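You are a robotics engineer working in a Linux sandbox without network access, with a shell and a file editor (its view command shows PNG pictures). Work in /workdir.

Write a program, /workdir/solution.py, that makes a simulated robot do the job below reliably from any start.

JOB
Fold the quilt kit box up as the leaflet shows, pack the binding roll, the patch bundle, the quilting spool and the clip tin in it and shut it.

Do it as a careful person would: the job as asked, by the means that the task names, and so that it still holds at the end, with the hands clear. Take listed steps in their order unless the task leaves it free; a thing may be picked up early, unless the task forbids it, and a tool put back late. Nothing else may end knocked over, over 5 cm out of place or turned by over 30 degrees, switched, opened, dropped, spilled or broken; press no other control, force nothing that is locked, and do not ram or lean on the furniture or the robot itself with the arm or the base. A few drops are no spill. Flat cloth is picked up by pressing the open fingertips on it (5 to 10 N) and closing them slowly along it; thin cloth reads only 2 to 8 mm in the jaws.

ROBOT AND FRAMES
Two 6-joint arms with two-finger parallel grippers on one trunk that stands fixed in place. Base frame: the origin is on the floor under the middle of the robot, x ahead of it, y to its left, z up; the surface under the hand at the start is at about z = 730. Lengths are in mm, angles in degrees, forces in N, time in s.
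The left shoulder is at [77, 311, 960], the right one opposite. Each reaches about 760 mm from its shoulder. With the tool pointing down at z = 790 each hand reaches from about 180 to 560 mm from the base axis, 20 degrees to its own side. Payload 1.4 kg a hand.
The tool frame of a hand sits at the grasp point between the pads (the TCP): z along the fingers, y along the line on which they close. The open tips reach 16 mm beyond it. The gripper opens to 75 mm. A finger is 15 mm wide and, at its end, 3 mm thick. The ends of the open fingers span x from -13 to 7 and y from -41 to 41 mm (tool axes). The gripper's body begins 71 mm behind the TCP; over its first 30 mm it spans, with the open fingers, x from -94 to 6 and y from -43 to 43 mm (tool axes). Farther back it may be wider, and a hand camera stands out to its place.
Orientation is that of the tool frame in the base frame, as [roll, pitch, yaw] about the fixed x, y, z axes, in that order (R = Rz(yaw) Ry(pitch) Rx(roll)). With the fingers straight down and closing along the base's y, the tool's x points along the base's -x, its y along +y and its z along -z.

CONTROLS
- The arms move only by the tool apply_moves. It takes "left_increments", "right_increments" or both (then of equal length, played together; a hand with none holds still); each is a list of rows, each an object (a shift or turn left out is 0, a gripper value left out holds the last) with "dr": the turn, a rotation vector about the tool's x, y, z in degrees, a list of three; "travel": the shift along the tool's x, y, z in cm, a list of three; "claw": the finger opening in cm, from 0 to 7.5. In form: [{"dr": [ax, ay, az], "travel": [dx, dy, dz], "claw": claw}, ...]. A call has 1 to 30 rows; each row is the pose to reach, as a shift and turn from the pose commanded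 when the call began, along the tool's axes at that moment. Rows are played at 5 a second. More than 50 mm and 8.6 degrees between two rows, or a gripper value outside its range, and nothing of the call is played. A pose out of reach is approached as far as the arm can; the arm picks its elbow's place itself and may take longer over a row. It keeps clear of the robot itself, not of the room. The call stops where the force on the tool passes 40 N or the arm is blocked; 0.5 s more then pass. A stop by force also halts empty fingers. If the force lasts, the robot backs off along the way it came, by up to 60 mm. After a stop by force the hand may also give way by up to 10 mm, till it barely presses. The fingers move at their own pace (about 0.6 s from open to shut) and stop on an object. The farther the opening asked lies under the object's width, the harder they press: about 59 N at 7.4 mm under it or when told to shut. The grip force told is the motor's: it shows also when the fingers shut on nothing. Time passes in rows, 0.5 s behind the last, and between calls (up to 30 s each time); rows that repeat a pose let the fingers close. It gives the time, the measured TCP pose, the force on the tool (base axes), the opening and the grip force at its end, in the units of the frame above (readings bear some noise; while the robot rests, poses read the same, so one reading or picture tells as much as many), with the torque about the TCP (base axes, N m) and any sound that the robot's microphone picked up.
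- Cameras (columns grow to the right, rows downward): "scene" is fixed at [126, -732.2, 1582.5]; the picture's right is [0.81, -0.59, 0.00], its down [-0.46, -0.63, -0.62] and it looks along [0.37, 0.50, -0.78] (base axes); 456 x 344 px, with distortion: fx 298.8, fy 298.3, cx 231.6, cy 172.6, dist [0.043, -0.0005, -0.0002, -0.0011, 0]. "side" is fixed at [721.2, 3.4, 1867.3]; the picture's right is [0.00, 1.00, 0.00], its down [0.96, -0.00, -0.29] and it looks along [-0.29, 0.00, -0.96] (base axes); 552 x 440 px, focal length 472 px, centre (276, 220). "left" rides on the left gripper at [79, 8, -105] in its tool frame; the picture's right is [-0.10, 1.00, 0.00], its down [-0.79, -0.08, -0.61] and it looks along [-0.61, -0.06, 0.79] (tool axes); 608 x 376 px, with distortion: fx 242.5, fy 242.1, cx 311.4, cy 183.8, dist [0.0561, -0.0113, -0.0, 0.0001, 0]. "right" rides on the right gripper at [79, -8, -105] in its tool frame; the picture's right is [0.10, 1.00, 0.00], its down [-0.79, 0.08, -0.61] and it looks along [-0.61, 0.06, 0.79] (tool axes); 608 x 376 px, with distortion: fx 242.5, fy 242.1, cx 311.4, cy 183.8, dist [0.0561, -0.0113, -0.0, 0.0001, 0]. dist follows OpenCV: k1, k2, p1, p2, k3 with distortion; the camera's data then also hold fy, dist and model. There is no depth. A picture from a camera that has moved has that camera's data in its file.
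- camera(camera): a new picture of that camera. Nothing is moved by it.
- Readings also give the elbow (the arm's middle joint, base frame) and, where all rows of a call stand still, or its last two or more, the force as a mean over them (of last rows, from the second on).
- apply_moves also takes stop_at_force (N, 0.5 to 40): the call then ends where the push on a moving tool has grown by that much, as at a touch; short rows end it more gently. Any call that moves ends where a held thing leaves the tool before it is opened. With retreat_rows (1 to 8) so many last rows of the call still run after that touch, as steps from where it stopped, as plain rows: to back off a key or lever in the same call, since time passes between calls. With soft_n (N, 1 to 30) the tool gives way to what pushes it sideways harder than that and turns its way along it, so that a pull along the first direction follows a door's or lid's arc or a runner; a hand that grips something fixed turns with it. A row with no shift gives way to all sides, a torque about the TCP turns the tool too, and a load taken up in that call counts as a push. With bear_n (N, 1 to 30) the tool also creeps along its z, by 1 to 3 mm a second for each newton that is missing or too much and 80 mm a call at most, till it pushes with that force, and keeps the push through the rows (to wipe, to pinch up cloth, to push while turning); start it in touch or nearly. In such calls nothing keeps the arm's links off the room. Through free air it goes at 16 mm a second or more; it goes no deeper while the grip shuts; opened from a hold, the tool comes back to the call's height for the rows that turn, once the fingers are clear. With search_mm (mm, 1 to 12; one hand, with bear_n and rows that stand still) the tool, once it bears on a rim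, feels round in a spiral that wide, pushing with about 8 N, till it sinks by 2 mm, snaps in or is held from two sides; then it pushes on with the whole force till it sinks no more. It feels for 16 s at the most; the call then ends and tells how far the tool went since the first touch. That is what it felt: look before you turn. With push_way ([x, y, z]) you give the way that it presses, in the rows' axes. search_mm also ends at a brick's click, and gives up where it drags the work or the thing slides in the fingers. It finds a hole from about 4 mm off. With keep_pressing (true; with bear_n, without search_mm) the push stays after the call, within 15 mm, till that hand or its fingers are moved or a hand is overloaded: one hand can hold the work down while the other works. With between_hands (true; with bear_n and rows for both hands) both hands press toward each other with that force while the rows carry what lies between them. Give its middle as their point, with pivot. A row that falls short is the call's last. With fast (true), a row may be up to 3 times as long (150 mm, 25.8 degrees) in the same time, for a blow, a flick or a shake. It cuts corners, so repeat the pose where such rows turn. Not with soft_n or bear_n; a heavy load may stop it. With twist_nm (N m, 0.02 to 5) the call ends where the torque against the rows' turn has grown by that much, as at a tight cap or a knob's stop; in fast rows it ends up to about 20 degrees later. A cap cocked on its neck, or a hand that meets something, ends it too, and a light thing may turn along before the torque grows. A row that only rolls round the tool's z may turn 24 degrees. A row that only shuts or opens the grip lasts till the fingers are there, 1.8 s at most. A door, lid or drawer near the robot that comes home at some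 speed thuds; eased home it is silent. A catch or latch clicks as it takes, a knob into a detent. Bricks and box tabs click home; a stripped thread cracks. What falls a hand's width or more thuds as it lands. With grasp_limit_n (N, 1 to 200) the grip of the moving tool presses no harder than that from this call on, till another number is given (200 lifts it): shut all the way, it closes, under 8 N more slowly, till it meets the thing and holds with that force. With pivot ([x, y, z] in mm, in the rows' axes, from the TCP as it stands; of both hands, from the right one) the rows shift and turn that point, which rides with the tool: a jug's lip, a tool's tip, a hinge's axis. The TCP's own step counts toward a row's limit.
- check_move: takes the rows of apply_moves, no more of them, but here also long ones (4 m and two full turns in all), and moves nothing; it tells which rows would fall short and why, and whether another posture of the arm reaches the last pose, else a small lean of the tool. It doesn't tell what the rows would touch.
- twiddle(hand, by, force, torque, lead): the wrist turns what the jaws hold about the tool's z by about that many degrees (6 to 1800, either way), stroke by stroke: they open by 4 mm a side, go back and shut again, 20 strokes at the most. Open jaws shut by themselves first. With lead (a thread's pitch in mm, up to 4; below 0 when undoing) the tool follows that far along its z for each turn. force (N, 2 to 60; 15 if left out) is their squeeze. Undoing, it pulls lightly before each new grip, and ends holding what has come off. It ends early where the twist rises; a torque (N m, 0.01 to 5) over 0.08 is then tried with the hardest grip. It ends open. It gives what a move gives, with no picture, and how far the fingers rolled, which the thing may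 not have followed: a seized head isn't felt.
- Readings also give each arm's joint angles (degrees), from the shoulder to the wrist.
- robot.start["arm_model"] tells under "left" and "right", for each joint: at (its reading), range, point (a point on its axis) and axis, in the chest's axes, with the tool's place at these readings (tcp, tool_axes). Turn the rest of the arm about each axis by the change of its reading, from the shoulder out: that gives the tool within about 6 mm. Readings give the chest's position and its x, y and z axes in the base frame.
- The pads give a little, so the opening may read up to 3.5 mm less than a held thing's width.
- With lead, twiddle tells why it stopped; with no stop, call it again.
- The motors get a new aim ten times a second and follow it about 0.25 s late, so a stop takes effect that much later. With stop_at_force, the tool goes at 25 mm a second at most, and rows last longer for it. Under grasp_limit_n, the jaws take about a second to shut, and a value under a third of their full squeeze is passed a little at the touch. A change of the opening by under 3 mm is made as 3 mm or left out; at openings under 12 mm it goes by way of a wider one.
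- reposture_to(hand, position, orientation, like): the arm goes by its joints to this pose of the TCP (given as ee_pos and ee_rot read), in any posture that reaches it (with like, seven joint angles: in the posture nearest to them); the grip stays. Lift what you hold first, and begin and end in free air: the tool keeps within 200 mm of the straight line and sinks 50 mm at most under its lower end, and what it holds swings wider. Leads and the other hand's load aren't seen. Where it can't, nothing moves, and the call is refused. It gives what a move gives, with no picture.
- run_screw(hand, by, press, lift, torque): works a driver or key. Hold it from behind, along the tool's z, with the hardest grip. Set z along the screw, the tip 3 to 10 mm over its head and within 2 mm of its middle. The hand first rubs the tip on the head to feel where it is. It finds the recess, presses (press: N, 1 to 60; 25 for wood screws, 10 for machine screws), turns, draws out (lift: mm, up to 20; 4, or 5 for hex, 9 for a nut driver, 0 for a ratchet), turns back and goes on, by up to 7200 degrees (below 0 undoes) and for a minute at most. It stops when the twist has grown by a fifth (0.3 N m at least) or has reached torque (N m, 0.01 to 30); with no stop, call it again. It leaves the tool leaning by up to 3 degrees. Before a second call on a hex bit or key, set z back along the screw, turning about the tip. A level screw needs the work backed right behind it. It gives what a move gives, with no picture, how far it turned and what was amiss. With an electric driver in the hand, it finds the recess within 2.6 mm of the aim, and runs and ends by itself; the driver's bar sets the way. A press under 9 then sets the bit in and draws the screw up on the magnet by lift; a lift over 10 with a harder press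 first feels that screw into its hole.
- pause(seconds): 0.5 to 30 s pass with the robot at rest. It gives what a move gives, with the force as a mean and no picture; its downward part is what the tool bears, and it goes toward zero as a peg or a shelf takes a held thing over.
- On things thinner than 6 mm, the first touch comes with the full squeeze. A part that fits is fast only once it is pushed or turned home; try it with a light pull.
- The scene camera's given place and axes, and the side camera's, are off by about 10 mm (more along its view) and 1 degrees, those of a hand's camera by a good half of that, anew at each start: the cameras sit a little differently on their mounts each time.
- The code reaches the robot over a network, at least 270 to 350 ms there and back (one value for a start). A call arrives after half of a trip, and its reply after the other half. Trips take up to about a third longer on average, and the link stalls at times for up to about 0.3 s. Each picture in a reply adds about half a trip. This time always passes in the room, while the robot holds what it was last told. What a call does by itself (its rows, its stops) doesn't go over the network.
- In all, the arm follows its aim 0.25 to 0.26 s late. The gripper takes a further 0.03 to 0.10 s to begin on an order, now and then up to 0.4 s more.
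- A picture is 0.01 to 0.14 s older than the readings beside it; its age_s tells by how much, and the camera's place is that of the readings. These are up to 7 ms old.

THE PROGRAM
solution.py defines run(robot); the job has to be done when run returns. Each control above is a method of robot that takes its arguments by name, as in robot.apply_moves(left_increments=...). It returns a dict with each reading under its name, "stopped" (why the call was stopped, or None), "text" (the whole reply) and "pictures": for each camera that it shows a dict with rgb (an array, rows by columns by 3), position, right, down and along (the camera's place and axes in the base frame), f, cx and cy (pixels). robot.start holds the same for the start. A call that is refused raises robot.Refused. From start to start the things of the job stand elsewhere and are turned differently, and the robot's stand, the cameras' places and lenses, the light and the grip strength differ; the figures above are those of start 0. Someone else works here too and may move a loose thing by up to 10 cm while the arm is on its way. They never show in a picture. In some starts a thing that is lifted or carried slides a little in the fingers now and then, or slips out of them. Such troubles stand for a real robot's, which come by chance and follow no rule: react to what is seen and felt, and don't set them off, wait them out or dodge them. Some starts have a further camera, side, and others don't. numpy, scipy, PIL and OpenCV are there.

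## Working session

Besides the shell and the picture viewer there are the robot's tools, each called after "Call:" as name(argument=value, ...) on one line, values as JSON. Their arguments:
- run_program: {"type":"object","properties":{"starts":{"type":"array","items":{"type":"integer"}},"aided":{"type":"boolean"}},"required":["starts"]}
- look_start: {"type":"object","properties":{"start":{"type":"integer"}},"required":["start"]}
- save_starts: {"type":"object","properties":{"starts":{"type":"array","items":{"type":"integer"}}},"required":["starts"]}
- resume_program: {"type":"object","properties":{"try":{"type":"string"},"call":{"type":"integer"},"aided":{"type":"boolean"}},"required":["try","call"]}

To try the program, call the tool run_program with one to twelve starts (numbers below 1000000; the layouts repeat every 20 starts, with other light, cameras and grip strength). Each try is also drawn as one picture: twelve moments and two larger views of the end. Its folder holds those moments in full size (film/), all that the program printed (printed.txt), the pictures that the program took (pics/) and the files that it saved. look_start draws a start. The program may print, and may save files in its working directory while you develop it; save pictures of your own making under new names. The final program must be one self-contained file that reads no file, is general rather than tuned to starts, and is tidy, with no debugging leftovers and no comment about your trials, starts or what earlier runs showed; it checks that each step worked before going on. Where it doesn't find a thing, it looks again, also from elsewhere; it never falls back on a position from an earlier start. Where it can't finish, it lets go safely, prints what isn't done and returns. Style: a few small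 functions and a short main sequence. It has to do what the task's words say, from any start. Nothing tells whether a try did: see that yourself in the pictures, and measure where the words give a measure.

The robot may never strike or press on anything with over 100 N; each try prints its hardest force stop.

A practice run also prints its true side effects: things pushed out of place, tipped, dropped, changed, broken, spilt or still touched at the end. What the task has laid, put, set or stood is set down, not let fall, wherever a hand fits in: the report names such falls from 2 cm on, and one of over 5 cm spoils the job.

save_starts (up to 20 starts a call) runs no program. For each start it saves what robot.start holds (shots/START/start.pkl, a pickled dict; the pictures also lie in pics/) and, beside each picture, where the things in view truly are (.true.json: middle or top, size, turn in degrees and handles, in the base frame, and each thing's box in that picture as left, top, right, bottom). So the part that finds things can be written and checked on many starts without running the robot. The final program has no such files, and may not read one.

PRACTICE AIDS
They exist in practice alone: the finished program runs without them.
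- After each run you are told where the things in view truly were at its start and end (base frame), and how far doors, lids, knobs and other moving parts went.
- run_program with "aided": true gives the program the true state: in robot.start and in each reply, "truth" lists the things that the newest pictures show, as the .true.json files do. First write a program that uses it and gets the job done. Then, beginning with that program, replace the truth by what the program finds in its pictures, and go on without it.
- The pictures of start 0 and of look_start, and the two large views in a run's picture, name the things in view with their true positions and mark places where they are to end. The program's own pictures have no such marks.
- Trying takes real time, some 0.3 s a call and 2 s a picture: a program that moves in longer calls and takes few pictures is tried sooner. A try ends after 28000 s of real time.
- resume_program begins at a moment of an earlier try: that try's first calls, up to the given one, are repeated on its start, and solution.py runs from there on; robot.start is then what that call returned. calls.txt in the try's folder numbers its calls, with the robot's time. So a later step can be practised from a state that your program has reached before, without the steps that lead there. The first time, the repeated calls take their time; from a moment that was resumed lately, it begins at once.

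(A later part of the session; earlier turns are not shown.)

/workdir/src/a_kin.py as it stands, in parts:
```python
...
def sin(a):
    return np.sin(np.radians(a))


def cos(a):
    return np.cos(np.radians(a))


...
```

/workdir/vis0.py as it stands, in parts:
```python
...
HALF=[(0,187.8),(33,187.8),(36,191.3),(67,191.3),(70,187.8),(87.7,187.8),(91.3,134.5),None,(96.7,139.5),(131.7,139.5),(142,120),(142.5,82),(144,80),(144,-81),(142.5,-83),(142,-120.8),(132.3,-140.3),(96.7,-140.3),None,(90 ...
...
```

```bash
cd /workdir && ls && cat mk.sh && wc -l src/* && cat src/a_kin.py src/b_arm.py
```

```text
__pycache__
an1.py
an2.py
an3.py
an4.py
an5.py
an6.py
avg.png
cal.pkl
e.py
kin.py
lib0.py
lib1.py
m.png
m2.png
mk.sh
mont.py
pics
runs
shots
solution.py
src
start0
vis0.py
#!/bin/bash
cd /workdir; (cat src/[a-x]_*.py; cat) > solution.py; python3 -m py_compile solution.py
   88 src/a_kin.py
  141 src/b_arm.py
   37 src/c_box.py
   70 src/d_fold.py
   37 src/x_dev.py
  373 total
import cv2
import numpy as np
from scipy.optimize import least_squares
from scipy.spatial.transform import Rotation

A = np.array
X, Y, Z = np.eye(3)
TABLE = 730.0
TIP = A([0, 0, 16.0])
DOWN = np.diag([-1.0, 1, -1])
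WRIST = A([44, 0, 166.3])
SIGN = {'right': 1, 'left': -1}
LOW = A([-148, -88, 2, -88, 2, -118.0])
HIGH = A([173, 118, 175, 88, 178, 118.0])
STIFF = A([1.4, 1.4, 1.4, 0.175, 0.175, 0.175])


def sin(a):
    return np.sin(np.radians(a))


def cos(a):
    return np.cos(np.radians(a))


def atan(y, x):
    return np.degrees(np.arctan2(y, x))


def norm(v):
    return np.linalg.norm(v, axis=-1)


def rot(v):
    """Rotation matrix of a rotation vector in degrees."""
    return cv2.Rodrigues(np.radians(A(v, float)))[0]


def unrot(R):
    return np.degrees(Rotation.from_matrix(R).as_rotvec())


def heading(a):
    return A([cos(a), sin(a), 0])


def tool(yaw, tilt=0, toward=None):
    """Tool pointing down and turned by yaw, its tip then swung by tilt toward a heading."""
    toward = yaw if toward is None else toward
    return rot(-tilt * heading(toward + 90)) @ rot(yaw * Z) @ DOWN


def shoulder(side):
    return A([60, -300.0 * SIGN[side], 960])


def chain(side, q):
    """Joint origins, joint axes, TCP and tool axes of an arm."""
    s, base = SIGN[side], shoulder(side)
    R = rot(s * q[0] * Z)
    p1 = base + 20 * R[:, 0]
    p2 = p1 + R @ rot(q[1] * Y) @ [0, 0, 264]
    p3 = p2 + R @ rot((q[1] + q[2]) * Y) @ [-60, 0, 245]
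    R4 = R @ rot((q[1] + q[2] + q[3]) * Y)
    wrist = p3 + 74 * R4[:, 2]
    T = R4 @ rot(s * (q[4] - 90) * X) @ rot(s * q[5] * Z)
    axes = A([s * Z, R[:, 1], R[:, 1], R[:, 1], s * R4[:, 0], s * T[:, 2]])
    return A([base, p1, p2, p3, wrist, wrist]), axes, wrist + T @ WRIST, T


def forward(side, q):
    return chain(side, q)[2:]


def inverse(side, p, T):
    """Joint angles for a TCP pose, and the least room left to full stretch or a joint's end."""
    s, w = SIGN[side], p - T @ WRIST - shoulder(side)
    a = atan(w[1], w[0])
    M = rot(-a * Z) @ T
    pitch = atan(M[0, 2], M[2, 2]) % 360
    r, h = np.hypot(w[0], w[1]) - 20 - 74 * sin(pitch), w[2] - 74 * cos(pitch)
    d, upper, fore = np.hypot(r, h), 264, np.hypot(60, 245)
    bend = np.degrees(np.arccos(np.clip((d * d - upper ** 2 - fore ** 2) / (2 * upper * fore), -1, 1)))
    q2 = atan(r, h) - atan(fore * sin(bend), upper + fore * cos(bend))
    q3 = bend + atan(60, 245)
    q5 = 90 - s * np.degrees(np.arcsin(np.clip(M[1, 2], -1, 1)))
    q = A([s * a, q2, q3, pitch - q2 - q3, q5, s * atan(M[1, 0], M[1, 1])])
    return q, min(upper + fore - d, (q - LOW).min(), (HIGH - q).min())


def drag(side, q):
    """How far friction lets each joint trail its command: rising (row 0) and falling (row 1)."""
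    points, axes, tcp, T = chain(side, q)
    out = np.cross(axes[1], Z)
    r = points @ out
    hand = 1.6 * (r[4] - r[1:3]) + 0.7 * (T @ [10, 0, 70] @ out)
    g2 = abs(0.75 * (r[2] - r[1]) + (r[2] + r[3]) / 2 - r[1] + hand[0]) * 9.8e-3
    g3 = abs((r[3] - r[2]) / 2 + hand[1]) * 9.8e-3
    return A([[0.3, 0.3 + 0.09 * g2, 0.1 + 0.15 * g3, 0.7, 0.8, 0.75],
              [0.3, 0.45 + 0.11 * g2, 0.15 + 0.2 * g3, 0.8, 0.8, 0.75]])


class Arm:
    """One arm, commanded by its joints so that friction, sag under a push and offsets are allowed for."""

    def __init__(self, robot, side):
        self.robot, self.side = robot, side
        self.offset, self.mount, self.gain = np.zeros(6), np.zeros(6), np.ones((2, 6))
        self.read(robot.start)
        self.restart()

    def read(self, reply):
        side = self.side
        self.reply, self.opening = reply, reply[side + '_opening']
        self.squeeze = reply[side + '_gripper_force']
        q = np.delete(A(reply[side + '_joint angles']), 2)
        points, axes, p, R = chain(side, q)
        seen = Rotation.from_euler('xyz', reply[side + '_ee_rot'], degrees=True).as_matrix()
        J = np.r_[np.radians(np.cross(axes, p - points)).T, axes.T, np.eye(6)]
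        error = np.r_[reply[side + '_ee_pos'] - p, unrot(seen @ R.T), np.zeros(6)]
        self.q = q + np.linalg.lstsq(J, error, rcond=None)[0]

    def restart(self):
        """Make the place where the arm stands its commanded one."""
        p, R = forward(self.side, self.q)
        self.cmd, self.goal, self.lead, self.push = self.q, self.q, np.zeros(6), np.zeros(3)
        angles = Rotation.from_matrix(R).as_euler('xyz', degrees=True)
        try:
            self.read(self.robot.reposture_to(hand=self.side, position=p.tolist(), orientation=angles.tolist(),
                                              like=np.insert(self.q, 2, 0).tolist()))
        except self.robot.Refused:
            pass

    def pose(self, at=TIP):
        """Where a point of the tool is, and the tool's axes."""
        p, R = forward(self.side, self.q + self.offset)
        return p + R @ at, R

    def aim(self, at=TIP):
        """Where a point of the tool was last sent, and the tool's axes."""
        p, R = forward(self.side, self.goal + self.offset)
        return p + R @ at, R

    def solve(self, p, R, at=TIP):
        q, room = inverse(self.side, p - R @ at, R)
        return q - self.offset, room

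    def lag(self, q, lead):
        d = drag(self.side, q) * self.gain
        return lead * np.where(lead > 0, d[0], d[1])

    def learn(self, moved):
        d = drag(self.side, self.q)
        for j in np.flatnonzero(moved):
            k = int(self.lead[j] < 0)
            seen = (self.cmd[j] - self.q[j]) * np.sign(self.lead[j]) / d[k, j]
            self.gain[k, j] += 0.5 * (np.clip(seen, 0.4, 1.8) - self.gain[k, j])

    def play(self, cmds, claws, **options):
        """Play joint commands, one or more rows each. False if the robot cut them short."""
        rows, last = [], self.cmd
        for cmd, claw in zip(cmds, claws):
            (p0, R0), (p1, R1) = forward(self.side, last), forward(self.side, cmd)
            n = int(max(norm(p1 - p0) / 46, norm(unrot(R0.T @ R1)) / 7.8)) + 1
            rows += [(last + (cmd - last) * (i + 1) / n, claw) for i in range(n)]
            last = cmd
        for i in range(0, len(rows), 30):
            p0, R0 = forward(self.side, self.cmd)
            steps = []
            for self.cmd, claw in rows[i:i + 30]:
                p, R = forward(self.side, self.cmd)
                steps.append({'dr': unrot(R0.T @ R).tolist(), 'travel': (R0.T @ (p - p0) / 10).tolist()})
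                if claw is not None:
                    steps[-1]['claw'] = float(np.clip(claw, 0, 75)) / 10
            self.read(self.robot.apply_moves(**{self.side + '_increments': steps}, **options))
            note(self)
            if self.reply['stopped'] or 'out of reach' in self.reply['text']:
                self.restart()
                return False
        return True

    def move(self, *stops, at=TIP, claw=None, step=30, turn=6, hold=1, free=False, **options):
        """Lead a point of the tool through stops (place, axes, force to push with[, opening]).

        A stop may leave out the force. With an opening, the fingers follow it and 'at' is a function of it.
        """
        width = self.opening
        point = at if callable(at) else lambda w: at
        (p0, R0), f0, start = self.aim(point(width)), self.push, self.q
        run, cmds, claws = np.zeros(6), [], []
        for p1, R1, *rest in stops:
            f1 = rest[0] + np.zeros(3) if rest else np.zeros(3)
            w1 = rest[1] if len(rest) > 1 else width
            v = unrot(R0.T @ R1)
            n = int(max(norm(p1 - p0) / step, norm(v) / turn, norm(f1 - f0) / 4, abs(w1 - width) / 8) - 0.01) + 1
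            for k in np.arange(1, n + 1) / n:
                p, w = p0 + (p1 - p0) * k, width + (w1 - width) * k
                q, room = self.solve(p, R0 @ rot(v * k), point(w))
                if room < 1: print('REACH', self.side, p, q, room)
                points, axes = chain(self.side, q + self.offset)[:2]
                torque = np.cross(axes, p - points) @ (f0 + (f1 - f0) * k) / 1000
                d = q - self.goal
                run = np.where(run * d > 0, run + d, d)
                self.lead, self.goal = np.clip(self.lead + d / 0.15, -1, 1), q
                cmds.append(q + 0.93 * self.lag(q, self.lead) + torque / STIFF)
                claws.append(w if len(rest) > 1 else claw)
            p0, R0, f0, width = p1, R1, f1, w1
        self.push = f0
        done = self.play(cmds + cmds[-1:] * hold, claws + claws[-1:] * hold, **options)
        if done and free:
            self.learn((abs(run) > 0.6) & (abs(self.q - start) > 0.2) & (abs(self.lead) > 0.9))
        return done

    def settle(self, within=1.0):
        """In free air, work off what friction has left of the last move."""
        for _ in range(3):
            (p, R), (p1, R1) = self.pose(), self.aim()
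            if norm(p - p1) < within and norm(unrot(R.T @ R1)) < within:
                return
            error, start = self.goal - self.q, self.q
            way, off = np.sign(error), abs(error) > [0.05, 0.06, 0.06, 0.12, 0.15, 0.3]
            lag = abs(self.lag(self.goal, way))
            lead = np.maximum(0.8 * lag, np.minimum((self.cmd - self.q) * way, 1.5 * lag) - 0.25 * abs(error))
            cmd, self.lead = np.where(off, self.goal + way * lead, self.cmd), np.where(off, way, self.lead)
            self.play([(self.cmd + cmd) / 2, cmd, cmd], [None] * 3)
            self.learn(off & ((self.q - start) * way > 0.12))

    def grip(self, width, force=200):
        self.play([self.cmd] * 2, [width] * 2, grasp_limit_n=float(force))
```

```bash
cd /workdir && cat src/c_box.py src/d_fold.py src/x_dev.py && tail -30 solution.py
```

```text
# The blank lying flat, y toward its front wall: each panel's parent, a point of its crease, its outward way.
CARD = 3.0
CREASES = {'front': ('base', 84.2 * Y, Y), 'top': ('front', 134.2 * Y, Y), 'inner': ('top', 140.9 * Y, Y),
           'back': ('base', -84.2 * Y, -Y), 'lid': ('back', -134.3 * Y, -Y), 'tuck': ('lid', -294 * Y, -Y)}
for hand, way in (('-', -X), ('+', X)):
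    CREASES['side' + hand] = ('base', 93.5 * way, way)
    CREASES['front ear' + hand] = ('side' + hand, 80.8 * Y + 118 * way, Y)
    CREASES['back ear' + hand] = ('side' + hand, -80.8 * Y + 118 * way, -Y)
    CREASES['wing' + hand] = ('lid', 88.9 * way - 230 * Y, way)


class Box:
    """Place of the box and the angles of its creases."""

    def __init__(self, centre, yaw):
        self.centre, self.yaw, self.angle = A([centre[0], centre[1], TABLE]), yaw, dict.fromkeys(CREASES, 0.0)

    def way(self, v):
        return rot(self.yaw * Z) @ v

    def __call__(self, x, y, z):
        return self.centre + self.way([x, y, z])

    def frame(self, panel, angle=None):
        """Rotation and shift that take a panel from the flat blank's middle plane into the room."""
        if panel == 'base':
            return rot(self.yaw * Z), self.centre + CARD / 2 * Z
        parent, point, out = CREASES[panel]
        R, p = self.frame(parent, angle)
        fold = rot(np.cross(out, Z) * (angle or {}).get(panel, self.angle[panel]))
        return R @ fold, p + R @ (point - fold @ point)

    def on(self, panel, point, angle=None):
        R, p = self.frame(panel, angle)
        return p + A(point) @ R.T


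WIDTH = {'side': 50.5, 'wing': 42.6, 'tuck': 43.7, 'inner': 46.9}


class Crease:
    """Tool poses about a crease that lies on the table: one finger inside it, the other beyond its flap."""

    def __init__(self, box, flap, along, hand):
        _, point, out = CREASES[flap]
        self.out, self.hand = box.way(out), hand
        self.axis = np.cross(self.out, Z)
        self.point = box(*point) + CARD * Z + along * self.axis
        self.width = WIDTH[flap.strip('+-')]

    def axes(self, roll):
        y = self.hand * self.out
        return rot(self.axis * roll) @ np.c_[np.cross(Z, y), y, -Z]

    def inner_tip(self, opening):
        return TIP - self.hand * opening / 2 * Y


def rest_angle(bent):
    """The angle that card springs back to."""
    return max(0.65 * (bent - 14.5), 0)


def pinch_up(arm, c, top):
    """Raise a flap in strokes, pinched between its root and its edge. True once the jaws hold its faces."""
    wide, root, rest = c.width + 9, c.point - 5 * c.out, 0
    arm.move((root + 75 * Z, c.axes(-3)), at=c.inner_tip(wide), claw=wide, free=True, grasp_limit_n=200)
    arm.move((root + 8 * Z, c.axes(-3)), at=c.inner_tip(wide), step=15, free=True)
    arm.settle()
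    arm.move((root, c.axes(-3)), (root, c.axes(-3), -19 * Z), at=c.inner_tip(wide), step=3)
    state(arm, 'pressed', c.inner_tip(wide)); print(where(arm, c.inner_tip(-wide)))
    for stroke in range(6):
        span = c.width * cos(rest)
        arm.grip(span - 7 if rest < 26 else 0, 12 if rest == 0 else min(28 * np.tan(np.radians(rest + 23)), 55))
        held = arm.opening
        state(arm, f'pinch {rest:.0f}', c.inner_tip(held))
        if held < 8:
            return True
        reached = 0
        for roll in (22, top):
            arm.move((root, c.axes(roll), -(17 if roll < 30 else 11) * Z - 2 * c.out), at=c.inner_tip(held), turn=3, hold=0)
            state(arm, f'roll {roll}', c.inner_tip(arm.opening))
            if arm.squeeze < 2:
                break
            reached = roll
        rest = rest_angle(rest + reached + 3)
        if rest == 0:
            return False
        arm.move((root, c.axes(roll), -10 * Z, wide), (root, c.axes(0), -17 * Z, wide), at=c.inner_tip, grasp_limit_n=200)
    return False


def overbend(arm, c, top):
    """Bend a flap held by its faces so far that it springs back to about upright."""
    arm.move((c.point + 3 * Z, c.axes(0), 0, 12), (c.point + 14 * Z, c.axes(0), 0, 12), grasp_limit_n=200, step=8)
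    arm.grip(0, 50)
    at, hinge = TIP + 15.5 * Z, c.point - CARD / 2 * Z
    state(arm, 'regrip', at)
    for roll in (20, 40, top):
        arm.move((hinge, c.axes(roll), -5 * Z), at=at, turn=4)
        state(arm, f'bend {roll}', at); print(arm.reply[arm.side + '_torque'])
    arm.move((hinge, c.axes(-3)), at=at)
    arm.grip(30)
    arm.move((c.point + 70 * Z, c.axes(0)))
    state(arm, 'done')


import pickle
np.set_printoptions(precision=1,suppress=True,linewidth=170)
LOG=[];TRUTH={}
NAMES={'front wall':'front','wall top':'top','inner wall':'inner','back wall':'back','lid':'lid','lid flap':'tuck'}
for a_,b_ in (('right','-'),('left','+')): NAMES.update({a_+' side':'side'+b_,a_+' front ear':'front ear'+b_,a_+' back ear':'back ear'+b_,a_+' lid wing':'wing'+b_})
def take(o):
    for t in o.get('truth') or []: TRUTH[NAMES.get(t['name'][14:],t['name']) if t['name'].startswith('quilt kit box') else t['name']]=dict(t,time=o['clock'])
def note(arm):
    o=arm.reply;take(o);LOG.append(dict(side=arm.side,cmd=arm.cmd,goal=arm.goal,o={k:v for k,v in o.items() if k!='pictures'}))
    ex=[l[:150] for l in o['text'].split('\n') if not l.startswith(('clock','left_','right_','chest','left joints','right joints','stops so far'))]
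    if ex: print('!',len(LOG),arm.side,ex)
CAL={8:dict(right=[-0.29,0.29,0.1,-0.11,0.68,1.46,7.56,-5.45,-1.23,-0.02,-0.59,0.14],left=[-0.11,-0.14,0.96,-0.32,0.17,2.79,5.1,-8.34,8.41,0.35,-0.66,0.12]),
7:dict(right=[-1.18,-0.38,1.51,-1.29,-1.88,0.75,-4.66,-0.32,3.74,0.45,0.36,0.02],left=[-0.54,0.83,-0.52,1.28,-0.23,1.86,3.96,1.71,-6.64,-0.61,-0.19,-0.09]),
16:dict(right=[-0.77,0.78,-1.24,1.93,-0.53,0.25,1.7,-3.45,0.92,0.29,0.17,0.07],left=[0.65,-0.3,1.62,-2.01,1.51,0.9,0.05,-7.38,4.06,-0.58,-0.41,0.13])}
def arms(robot,s):
    out=[];take(robot.start)
    for side in ('right','left'):
        a=Arm(robot,side);a.offset=A(CAL[s][side][:6]);a.mount=A(CAL[s][side][6:]);out.append(a)
    return out
def true_box():
    t=TRUTH['quilt kit box'];b=Box(t['centre'],t['yaw']%360-180);M=[0];Q=[complex(*t['centre'][:2])];ys=[b.yaw]
    for k in CREASES:
        if k in TRUTH:
            e=TRUTH[k];b.angle[k]=e['now']
            if e['time']==t['time'] and k in('side+','side-','front','back','top','inner','lid','tuck'): ys.append((atan(e['axis'][1],e['axis'][0])-b.yaw+45)%90-45+b.yaw)
    b.yaw=np.mean(ys);return b
def angles(): return ' '.join(f"{k}={TRUTH[k]['now']:.0f}" for k in CREASES if k in TRUTH and abs(TRUTH[k]['now'])>1.5)
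def where(arm,at=TIP):
    b=true_box();return rot(-b.yaw*Z)@(arm.pose(at)[0]-b.centre)
def state(arm,msg='',at=TIP):
    t=TRUTH['quilt kit box'];b=true_box()
    print(len(LOG),msg,arm.side[0],where(arm,at),'F',rot(-b.yaw*Z)@arm.reply[arm.side+'_force'],'w',arm.opening,'g',arm.squeeze,angles(),t['centre'],round(b.yaw,1),t['tilt'] or '')
def run(robot):
    try: main(robot)
    finally: pickle.dump(LOG,open('log.pkl','wb'))
16:dict(right=[-0.77,0.78,-1.24,1.93,-0.53,0.25,1.7,-3.45,0.92,0.29,0.17,0.07],left=[0.65,-0.3,1.62,-2.01,1.51,0.9,0.05,-7.38,4.06,-0.58,-0.41,0.13])}
def arms(robot,s):
    out=[];take(robot.start)
    for side in ('right','left'):
        a=Arm(robot,side);a.offset=A(CAL[s][side][:6]);a.mount=A(CAL[s][side][6:]);out.append(a)
    return out
def true_box():
    t=TRUTH['quilt kit box'];b=Box(t['centre'],t['yaw']%360-180);M=[0];Q=[complex(*t['centre'][:2])];ys=[b.yaw]
    for k in CREASES:
        if k in TRUTH:
            e=TRUTH[k];b.angle[k]=e['now']
            if e['time']==t['time'] and k in('side+','side-','front','back','top','inner','lid','tuck'): ys.append((atan(e['axis'][1],e['axis'][0])-b.yaw+45)%90-45+b.yaw)
    b.yaw=np.mean(ys);return b
def angles(): return ' '.join(f"{k}={TRUTH[k]['now']:.0f}" for k in CREASES if k in TRUTH and abs(TRUTH[k]['now'])>1.5)
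def where(arm,at=TIP):
    b=true_box();return rot(-b.yaw*Z)@(arm.pose(at)[0]-b.centre)
def state(arm,msg='',at=TIP):
    t=TRUTH['quilt kit box'];b=true_box()
    print(len(LOG),msg,arm.side[0],where(arm,at),'F',rot(-b.yaw*Z)@arm.reply[arm.side+'_force'],'w',arm.opening,'g',arm.squeeze,angles(),t['centre'],round(b.yaw,1),t['tilt'] or '')
def run(robot):
    try: main(robot)
    finally: pickle.dump(LOG,open('log.pkl','wb'))
def main(robot):
    R,L=arms(robot,16)
    L.move((A([250,400,950.]),tool(0)))
    for flap,along,hand,top,over in (('side+',40,-1,48,56),('side-',-20,1,38,40)):
        c=Crease(true_box(),flap,along,hand)
        if pinch_up(R,c,top):
            overbend(R,Crease(true_box(),flap,along,hand),over)
        else: return
```

View /workdir/start0/pics/000_scene.png

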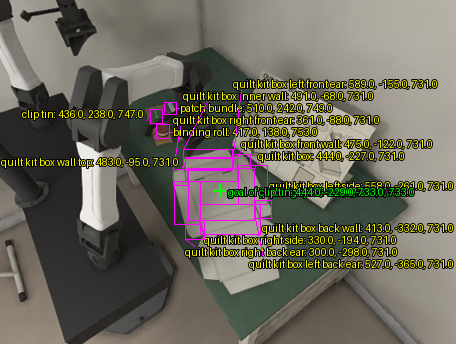

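```bash
cd /workdir && ls runs | tail -5 && ls runs/023_start16 runs/023_start16/film && cat shots/16/*scene*.true.json shots/16/pics/*scene*.true.json 2>/dev/null | head -c 5000
```

```text
021_start16
022_start16
023_start16
024_start16
025_start16
runs/023_start16:
calls.txt
film
film.png
log.pkl
pics
printed.txt
solution.py

runs/023_start16/film:
00_0s.png
01_14s.png
02_19s.png
03_31s.png
04_43s.png
05_55s.png
06_61s.png
07_77s.png
08_90s.png
09_104s.png
10_113s.png
11_127s.png
{"time_s": 0.0, "things": [{"name": "quilt kit box", "centre": [431.0, -170.0, 731.0], "size": [187.0, 168.0, 3.0], "yaw": 176.0, "tilt": 0, "foot_top_z": [730.0, 733.0], "box": [206, 172, 286, 224]}, {"name": "binding roll", "centre": [299.0, 189.0, 753.0], "size": [48.0, 48.0, 30.0], "yaw": -90.0, "tilt": 0, "foot_top_z": [738.0, 768.0], "box": [166, 123, 181, 136]}, {"name": "quilt kit box inside", "top": [431.0, -172.0, 733.0], "size": [160.0, 131.0], "yaw": 176.0}, {"name": "patch bundle", "centre": [423.0, 125.0, 749.0], "size": [52.0, 53.0, 21.0], "yaw": -86.0, "tilt": 0, "foot_top_z": [738.0, 759.0], "box": [203, 126, 223, 142]}, {"name": "quilting spool", "centre": [326.0, 117.0, 755.0], "size": [32.0, 32.0, 34.0], "yaw": -90.0, "tilt": 0, "foot_top_z": [738.0, 772.0], "box": [180, 132, 191, 146]}, {"name": "clip tin", "centre": [401.0, 195.0, 747.0], "size": [43.0, 61.0, 19.0], "yaw": -93.0, "tilt": 0, "foot_top_z": [738.0, 757.0], "box": [193, 119, 211, 131]}, {"name": "quilt kit box right front ear", "centre": [321.0, -52.0, 731.0], "handles": [[327.0, -29.0, 731.0]], "moves": "turns", "axis": [1.0, -0.07, 0.0], "pivot": [318.0, -81.0, 731.0], "now": -0.0, "shut_open": [90.0, 0.0], "box": [189, 169, 205, 185]}, {"name": "quilt kit box right side", "centre": [313.0, -161.0, 731.0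], "moves": "turns", "axis": [0.07, 1.0, 0.0], "pivot": [338.0, -163.0, 731.0], "now": 0.0, "shut_open": [90.0, 0.0], "box": [190, 182, 218, 227]}, {"name": "parts board", "centre": [361.0, 157.0, 734.0], "size": [150.0, 230.0, 8.0], "yaw": -90.0, "tilt": 0, "foot_top_z": [730.0, 738.0], "box": [157, 119, 231, 155]}, {"name": "quilt kit box front wall", "centre": [439.0, -61.0, 731.0], "moves": "turns", "axis": [1.0, -0.07, 0.0], "pivot": [438.0, -86.0, 731.0], "now": -0.0, "shut_open": [90.0, 0.0], "box": [203, 161, 266, 181]}, {"name": "quilt kit box right back ear", "centre": [305.0, -270.0, 731.0], "handles": [[308.0, -292.0, 731.0]], "moves": "turns", "axis": [-1.0, 0.07, 0.0], "pivot": [306.0, -242.0, 731.0], "now": 0.0, "shut_open": [90.0, 0.0], "box": [200, 223, 221, 244]}, {"name": "quilt kit box wall top", "centre": [441.0, -33.0, 731.0], "moves": "turns", "axis": [1.0, -0.07, 0.0], "pivot": [441.0, -36.0, 731.0], "now": -0.0, "shut_open": [90.0, 0.0], "box": [204, 161, 261, 170]}, {"name": "quilt kit box inner wall", "centre": [444.0, -5.0, 731.0], "handles": [[445.0, 12.0, 731.0]], "moves": "turns", "axis": [1.0, -0.07, 0.0], "pivot": [442.0, -30.0, 731.0], "now": -0.0, "shut_open": [90.0, 0.0], "box": [202, 151, 260, 169]}, {"name": "quilt kit box back wall", "centre": [423.0, -279.0, 731.0], "moves": "turns", "axis": [-1.0, 0.07, 0.0], "pivot": [425.0, -254.0, 731.0], "now": -0.0, "shut_open": [90.0, 0.0], "box": [218, 211, 292, 240]}, {"name": "quilt kit box right lid wing", "centre": [307.0, -378.0, 731.0], "handles": [[292.0, -388.0, 731.0]], "moves": "turns", "axis": [0.07, 1.0, 0.0], "pivot": [327.0, -376.0, 731.0], "now": 0.0, "shut_open": [90.0, 0.0], "box": [211, 242, 239, 295]}, {"name": "quilt kit box left front ear", "centre": [558.0, -69.0, 731.0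], "handles": [[549.0, -46.0, 731.0]], "moves": "turns", "axis": [1.0, -0.07, 0.0], "pivot": [556.0, -98.0, 731.0], "now": -0.0, "shut_open": [90.0, 0.0], "box": [261, 158, 281, 172]}]}
```

```bash
cd /workdir && cat > lay.py <<'E'
import json,glob,numpy as np,cv2
from vis0 import HALF
A=np.array
W=300;im=np.full((4*330,5*W,3),255,np.uint8)
def R(a):a=np.radians(a);return A([[np.cos(a),-np.sin(a)],[np.sin(a),np.cos(a)]])
H=A(HALF)[:,:2];O=np.r_[H,(H*[-1,1])[::-1]]
for s in range(20):
    T={}
    for f in glob.glob(f'shots/{s}/**/*.true.json',recursive=True):
        for t in json.load(open(f))['things']:T[t['name']]=t
    if s==0:print([k for k in T if not k.startswith('quilt kit box')])
    ox,oy=(s%5)*W+W//2,(s//5)*330+300
    def P(p):p=np.atleast_2d(p);return np.c_[ox-p[:,1]*.22,oy-p[:,0]*.3*.22/.3].astype(np.int32)
    b=T['quilt kit box'];yaw=b['yaw']%360-180;c=A(b['centre'][:2])
    cv2.polylines(im,[P(c+O@R(yaw).T)],True,(0,0,0))
    for k,t in T.items():
        if k.startswith('quilt kit box') or 'size' not in t:continue
        cc=A((t.get('centre') or t['top'])[:2]);q=A([[1,1],[1,-1],[-1,-1],[-1,1]])*A(t['size'][:2])/2
        cv2.polylines(im,[P(cc+q@R(t['yaw']).T)],True,(0,0,255) if 'board' in k else (255,0,0))
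    for y,col in((300,(0,160,0)),(-300,(0,160,160))):
        cv2.circle(im,tuple(P([60,y])[0].tolist()),3,col,-1)
    a=np.radians(np.arange(-90,10,5));cv2.polylines(im,[P(np.c_[60+520*np.cos(a),300+520*np.sin(a)])],False,(0,160,0))
    cv2.putText(im,str(s),(ox-140,oy-200),0,.5,(0,0,0))
    t=T['parts board'];q=A([[1,1],[1,-1],[-1,-1],[-1,1]])*A(t['size'][:2])/2;B=(A(t['centre'][:2])+q@R(t['yaw']).T-c)@R(yaw)
    fw=c+R(yaw)@[0,84]
    print(s,c,yaw,'board',t['centre'][:2],t['yaw'],'in box x',B[:,0].min().round(),B[:,0].max().round(),'ymin',B[:,1].min().round(),'front r',np.hypot(*(fw-[60,300])).round(),'head',(np.degrees(np.arctan2(*(fw-[60,300])[::-1]))-yaw).round(),[ (k[:7],t.get('centre')) for k,t in T.items() if 'leaf' in k])
cv2.imwrite('m.png',np.vstack([im[i*330+90:i*330+310] for i in range(4)]))
E
python3 lay.py
```

```text
Traceback (most recent call last):
  File "/workdir/lay.py", line 6, in <module>
    H=A(HALF)[:,:2];O=np.r_[H,(H*[-1,1])[::-1]]
      ~^^^^^^
ValueError: setting an array element with a sequence. The requested array has an inhomogeneous shape after 1 dimensions. The detected shape was (29,) + inhomogeneous part.
```

View /workdir/m.png

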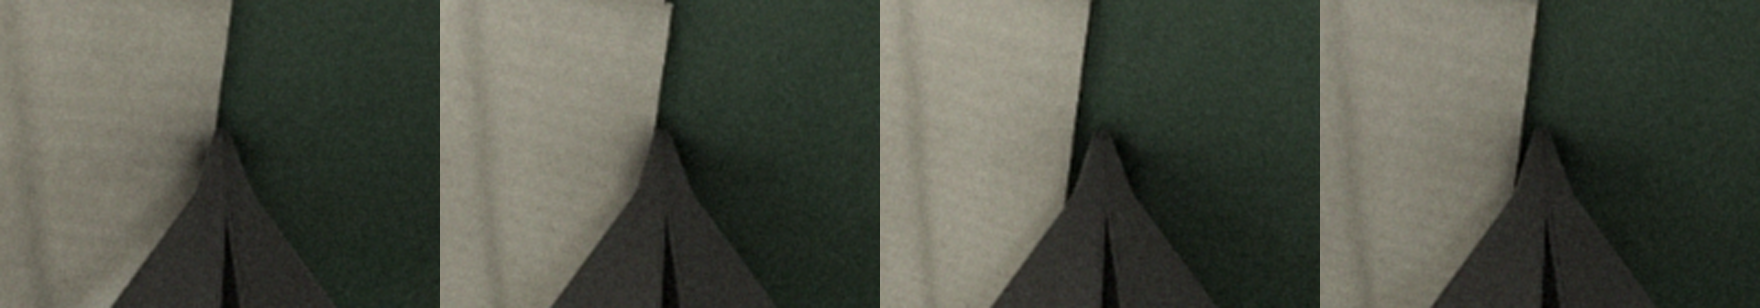

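```bash
cd /workdir && cat vis0.py | head -70; sed -i 's/H=A(HALF)\[:,:2\]/H=A([h[:2] for h in HALF if h is not None and len(h)>=2])/' lay.py && python3 lay.py
```

```text
from kin import *
from scipy.optimize import least_squares
from scipy.ndimage import map_coordinates
HALF=[(0,187.8),(33,187.8),(36,191.3),(67,191.3),(70,187.8),(87.7,187.8),(91.3,134.5),None,(96.7,139.5),(131.7,139.5),(142,120),(142.5,82),(144,80),(144,-81),(142.5,-83),(142,-120.8),(132.3,-140.3),(96.7,-140.3),None,(90,-142.5),(103,-148),(115,-159.7),(131.5,-187.7),(131.5,-272.5),(90,-288.3),None,(84.7,-296),(73.2,-337.7),(0,-337.7)]
def outline(half=HALF,gap=5):
    P=[];N=[];I=[]
    for k,(a,b) in enumerate(zip(half,half[1:])):
        if a is None or b is None: continue
        a=A(a);b=A(b);l=np.linalg.norm(b-a)
        if l<8: continue
        t=(b-a)/l
        for f in np.linspace(3,l-3,max(2,int(l/gap))):
            for s in (1,-1): P.append((a+t*f)*[s,1]);N.append(A([-t[1]*s,t[0]]));I.append((k,f/l))
    return np.c_[P,np.full(len(P),1.3)],np.c_[N,np.zeros(len(N))],A(I)
def campose(c): return A(c['position'],float),Rot.from_matrix(np.c_[c['right'],c['down'],c['along']]).as_matrix()
def pix(c,X):
    x=X[...,:2]/np.maximum(X[...,2:],1);k=c.get('dist',[0]*5);r=(x*x).sum(-1,keepdims=True);r=np.minimum(r,4)
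    x=x*(1+k[0]*r+k[1]*r*r)+np.concatenate([2*k[2]*x[...,:1]*x[...,1:]+k[3]*(r+2*x[...,:1]**2),2*k[3]*x[...,:1]*x[...,1:]+k[2]*(r+2*x[...,1:]**2)],-1)
    return x*[c['f'],c.get('fy',c['f'])]+[c['cx'],c['cy']]-PIX0
PIX0=0.5
def edges(c,uv,n,reach):
    im=c['rgb'].astype('f4');s=np.arange(-reach-4,reach+4.1,.5)
    G=uv[:,None]+n[:,None]*s[None,:,None]
    V=cv2.remap(im,G[...,0].astype('f4'),G[...,1].astype('f4'),cv2.INTER_LINEAR,borderValue=0)
    r=V[...,0];g=(r[:,6:-10]-r[:,10:-6]);inn=V[:,:-16];out=V[:,16:]
    ok=(out[...,1]*inn[...,0]>1.2*out[...,0]*inn[...,1])&(inn[...,0]>1.7*out[...,0])&(inn[...,1]<1.12*inn[...,0])
    sc=g*ok*(1-.4*np.abs(s[8:-8])/reach);k=sc.argmax(1);i=np.arange(len(k))
    good=(sc[i,k]>8)&(k>0)&(k<g.shape[1]-1)
    W=np.stack([g[i,np.clip(k+j,0,g.shape[1]-1)] for j in range(-3,4)],1).clip(0)**2
    d=s[8:-8][k]+(W@np.arange(-3,4)*.5)/(W.sum(1)+1e-6)
    return d,good
def fitcam(c,p,R,P,N):
    for reach in (40,25,12,6,3,3):
        uv=pix(c,(P-p)@R);T=np.cross(N,[0,0,1.]);t=pix(c,(P+T-p)@R)-uv;n=np.c_[t[:,1],-t[:,0]];n/=np.linalg.norm(n,axis=1)[:,None]+1e-9
        n*=np.sign(((pix(c,(P+N-p)@R)-uv)*n).sum(1))[:,None]
        d,g=edges(c,uv,n,reach);g&=((P-p)@R)[:,2]>40
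        if g.sum()<20: return None
        tg=(uv+n*d[:,None])[g]
        f=lambda x:((pix(c,(P[g]-p-x[:3])@(rv(x[3:])@R))-tg)*n[g]).sum(1)
        r=least_squares(lambda x:np.r_[f(x),x*[.05,.05,.05,.2,.2,.2]],np.zeros(6),loss='soft_l1',f_scale=reach/8)
        res=f(r.x);p=p+r.x[:3];R=rv(r.x[3:])@R
    return p,R,res,g,tg,n[g]
def boxpose(truth):
    T={t['name']:t for t in truth};b=T['quilt kit box'];c=A(b['centre']);c[2]=730
    M=[];Q=[]
    for k,v in {'right front ear':(-118.6,110),'left front ear':(118.6,110),'right back ear':(-118.4,-108.8),'left back ear':(118.4,-108.8),'inner wall':(0,165.6),'front wall':(0,109.3),'back wall':(0,-109.3),'right side':(-118.7,0),'left side':(118.7,0),'lid':(0,-213.3),'right lid wing':(-108.3,-216.8)}.items():
        t=T.get('quilt kit box '+k)
        if t and abs(t['now'])<2 and t['centre'][2]<733: M.append(complex(*v));Q.append(complex(*t['centre'][:2]))
    if len(M)<4: return c,b['yaw']%360-180
    M=A(M+[0]);Q=A(Q+[complex(*c[:2])]);a=np.angle(((Q-Q.mean())*np.conj(M-M.mean())).sum());z=Q.mean()-M.mean()*np.exp(1j*a)
    return A([z.real,z.imag,730]),np.degrees(a)
['binding roll', 'patch bundle', 'quilting spool', 'clip tin']Traceback (most recent call last):
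  File "/workdir/lay.py", line 24, in <module>
    t=T['parts board'];q=A([[1,1],[1,-1],[-1,-1],[-1,1]])*A(t['size'][:2])/2;B=(A(t['centre'][:2])+q@R(t['yaw']).T-c)@R(yaw)
      ~^^^^^^^^^^^^^^^
KeyError: 'parts board'
```

View /workdir/m.png

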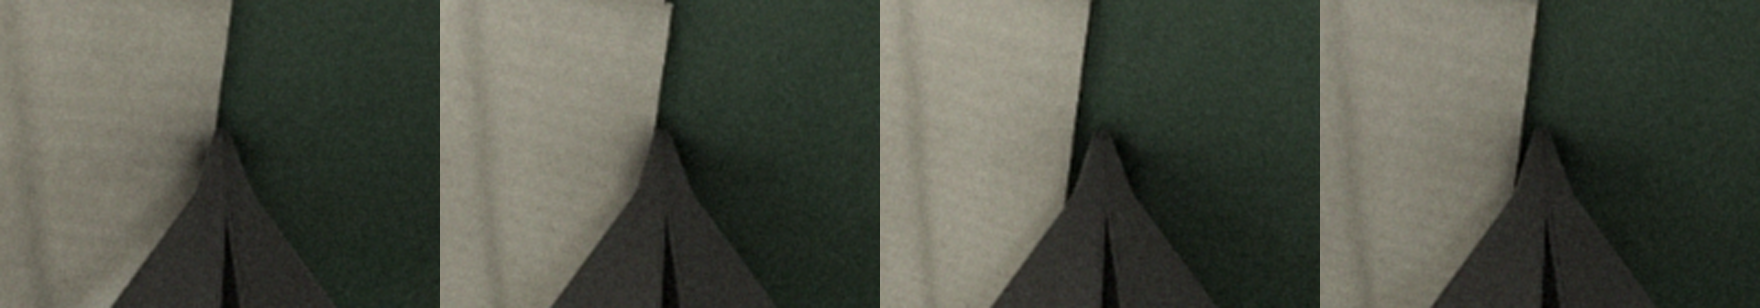

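```bash
cd /workdir && sed -i "s/    t=T\['parts board'\];/    t=T.get('parts board') or dict(size=[1,1],centre=[0,999],yaw=0);/" lay.py && python3 lay.py
```

```text
['binding roll', 'patch bundle', 'quilting spool', 'clip tin']
0 [ 444. -227.] -16.0 board [0, 999] 0 in box x -765.0 -764.0 ymin 1056.0 front r 604.0 head -32.0 []
1 [365. -74.] 9.0 board [324.0, 247.0] -12.0 in box x -102.0 121.0 ymin 189.0 front r 412.0 head -54.0 []
2 [ 454. -306.] 6.0 board [0, 999] 0 in box x -316.0 -315.0 ymin 1345.0 front r 649.0 head -60.0 []
3 [ 393. -210.] -39.0 board [0, 999] 0 in box x -1067.0 -1066.0 ymin 692.0 front r 589.0 head -10.0 []
4 [ 360. -199.] -7.0 board [321.0, 155.0] 45.0 in box x -219.0 55.0 ymin 217.0 front r 519.0 head -46.0 []
5 [ 393. -274.] -16.0 board [0, 999] 0 in box x -729.0 -728.0 ymin 1115.0 front r 608.0 head -38.0 []
6 [ 449. -127.] -32.0 board [387.0, 222.0] 160.0 in box x -335.0 -140.0 ymin 135.0 front r 561.0 head -7.0 []
7 [414. -75.] 11.0 board [0, 999] 0 in box x -202.0 -201.0 ymin 1133.0 front r 447.0 head -52.0 []
8 [470. -60.] -13.0 board [477.0, 293.0] -42.0 in box x -194.0 49.0 ymin 209.0 front r 511.0 head -20.0 []
9 [ 476. -263.] 8.0 board [446.0, 122.0] -38.0 in box x -111.0 159.0 ymin 252.0 front r 627.0 head -58.0 []
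10 [ 486. -195.] 0.0 board [532.0, 168.0] 142.0 in box x -84.0 176.0 ymin 226.0 front r 592.0 head -44.0 []
11 [ 354. -296.] 6.0 board [323.0, 53.0] 100.0 in box x -114.0 126.0 ymin 267.0 front r 586.0 head -67.0 []
12 [ 396. -286.] 6.0 board [393.0, 118.0] -142.0 in box x -85.0 164.0 ymin 265.0 front r 600.0 head -63.0 []
13 [ 462. -176.] 10.0 board [445.0, 138.0] -98.0 in box x -95.0 170.0 ymin 205.0 front r 552.0 head -55.0 []
14 [ 467. -165.] -9.0 board [0, 999] 0 in box x -644.0 -643.0 ymin 1076.0 front r 568.0 head -33.0 []
15 [ 430. -160.] -4.0 board [0, 999] 0 in box x -510.0 -509.0 ymin 1126.0 front r 532.0 head -41.0 []
16 [ 431. -170.] -4.0 board [361.0, 157.0] -90.0 in box x -213.0 27.0 ymin 238.0 front r 540.0 head -42.0 []
17 [ 397. -224.] -37.0 board [0, 999] 0 in box x -1054.0 -1052.0 ymin 737.0 front r 599.0 head -13.0 []
18 [ 443. -172.] -14.0 board [496.0, 198.0] 5.0 in box x -146.0 70.0 ymin 239.0 front r 561.0 head -30.0 []
19 [ 472. -255.] 11.0 board [0, 999] 0 in box x -225.0 -223.0 ymin 1320.0 front r 617.0 head -61.0 []
```

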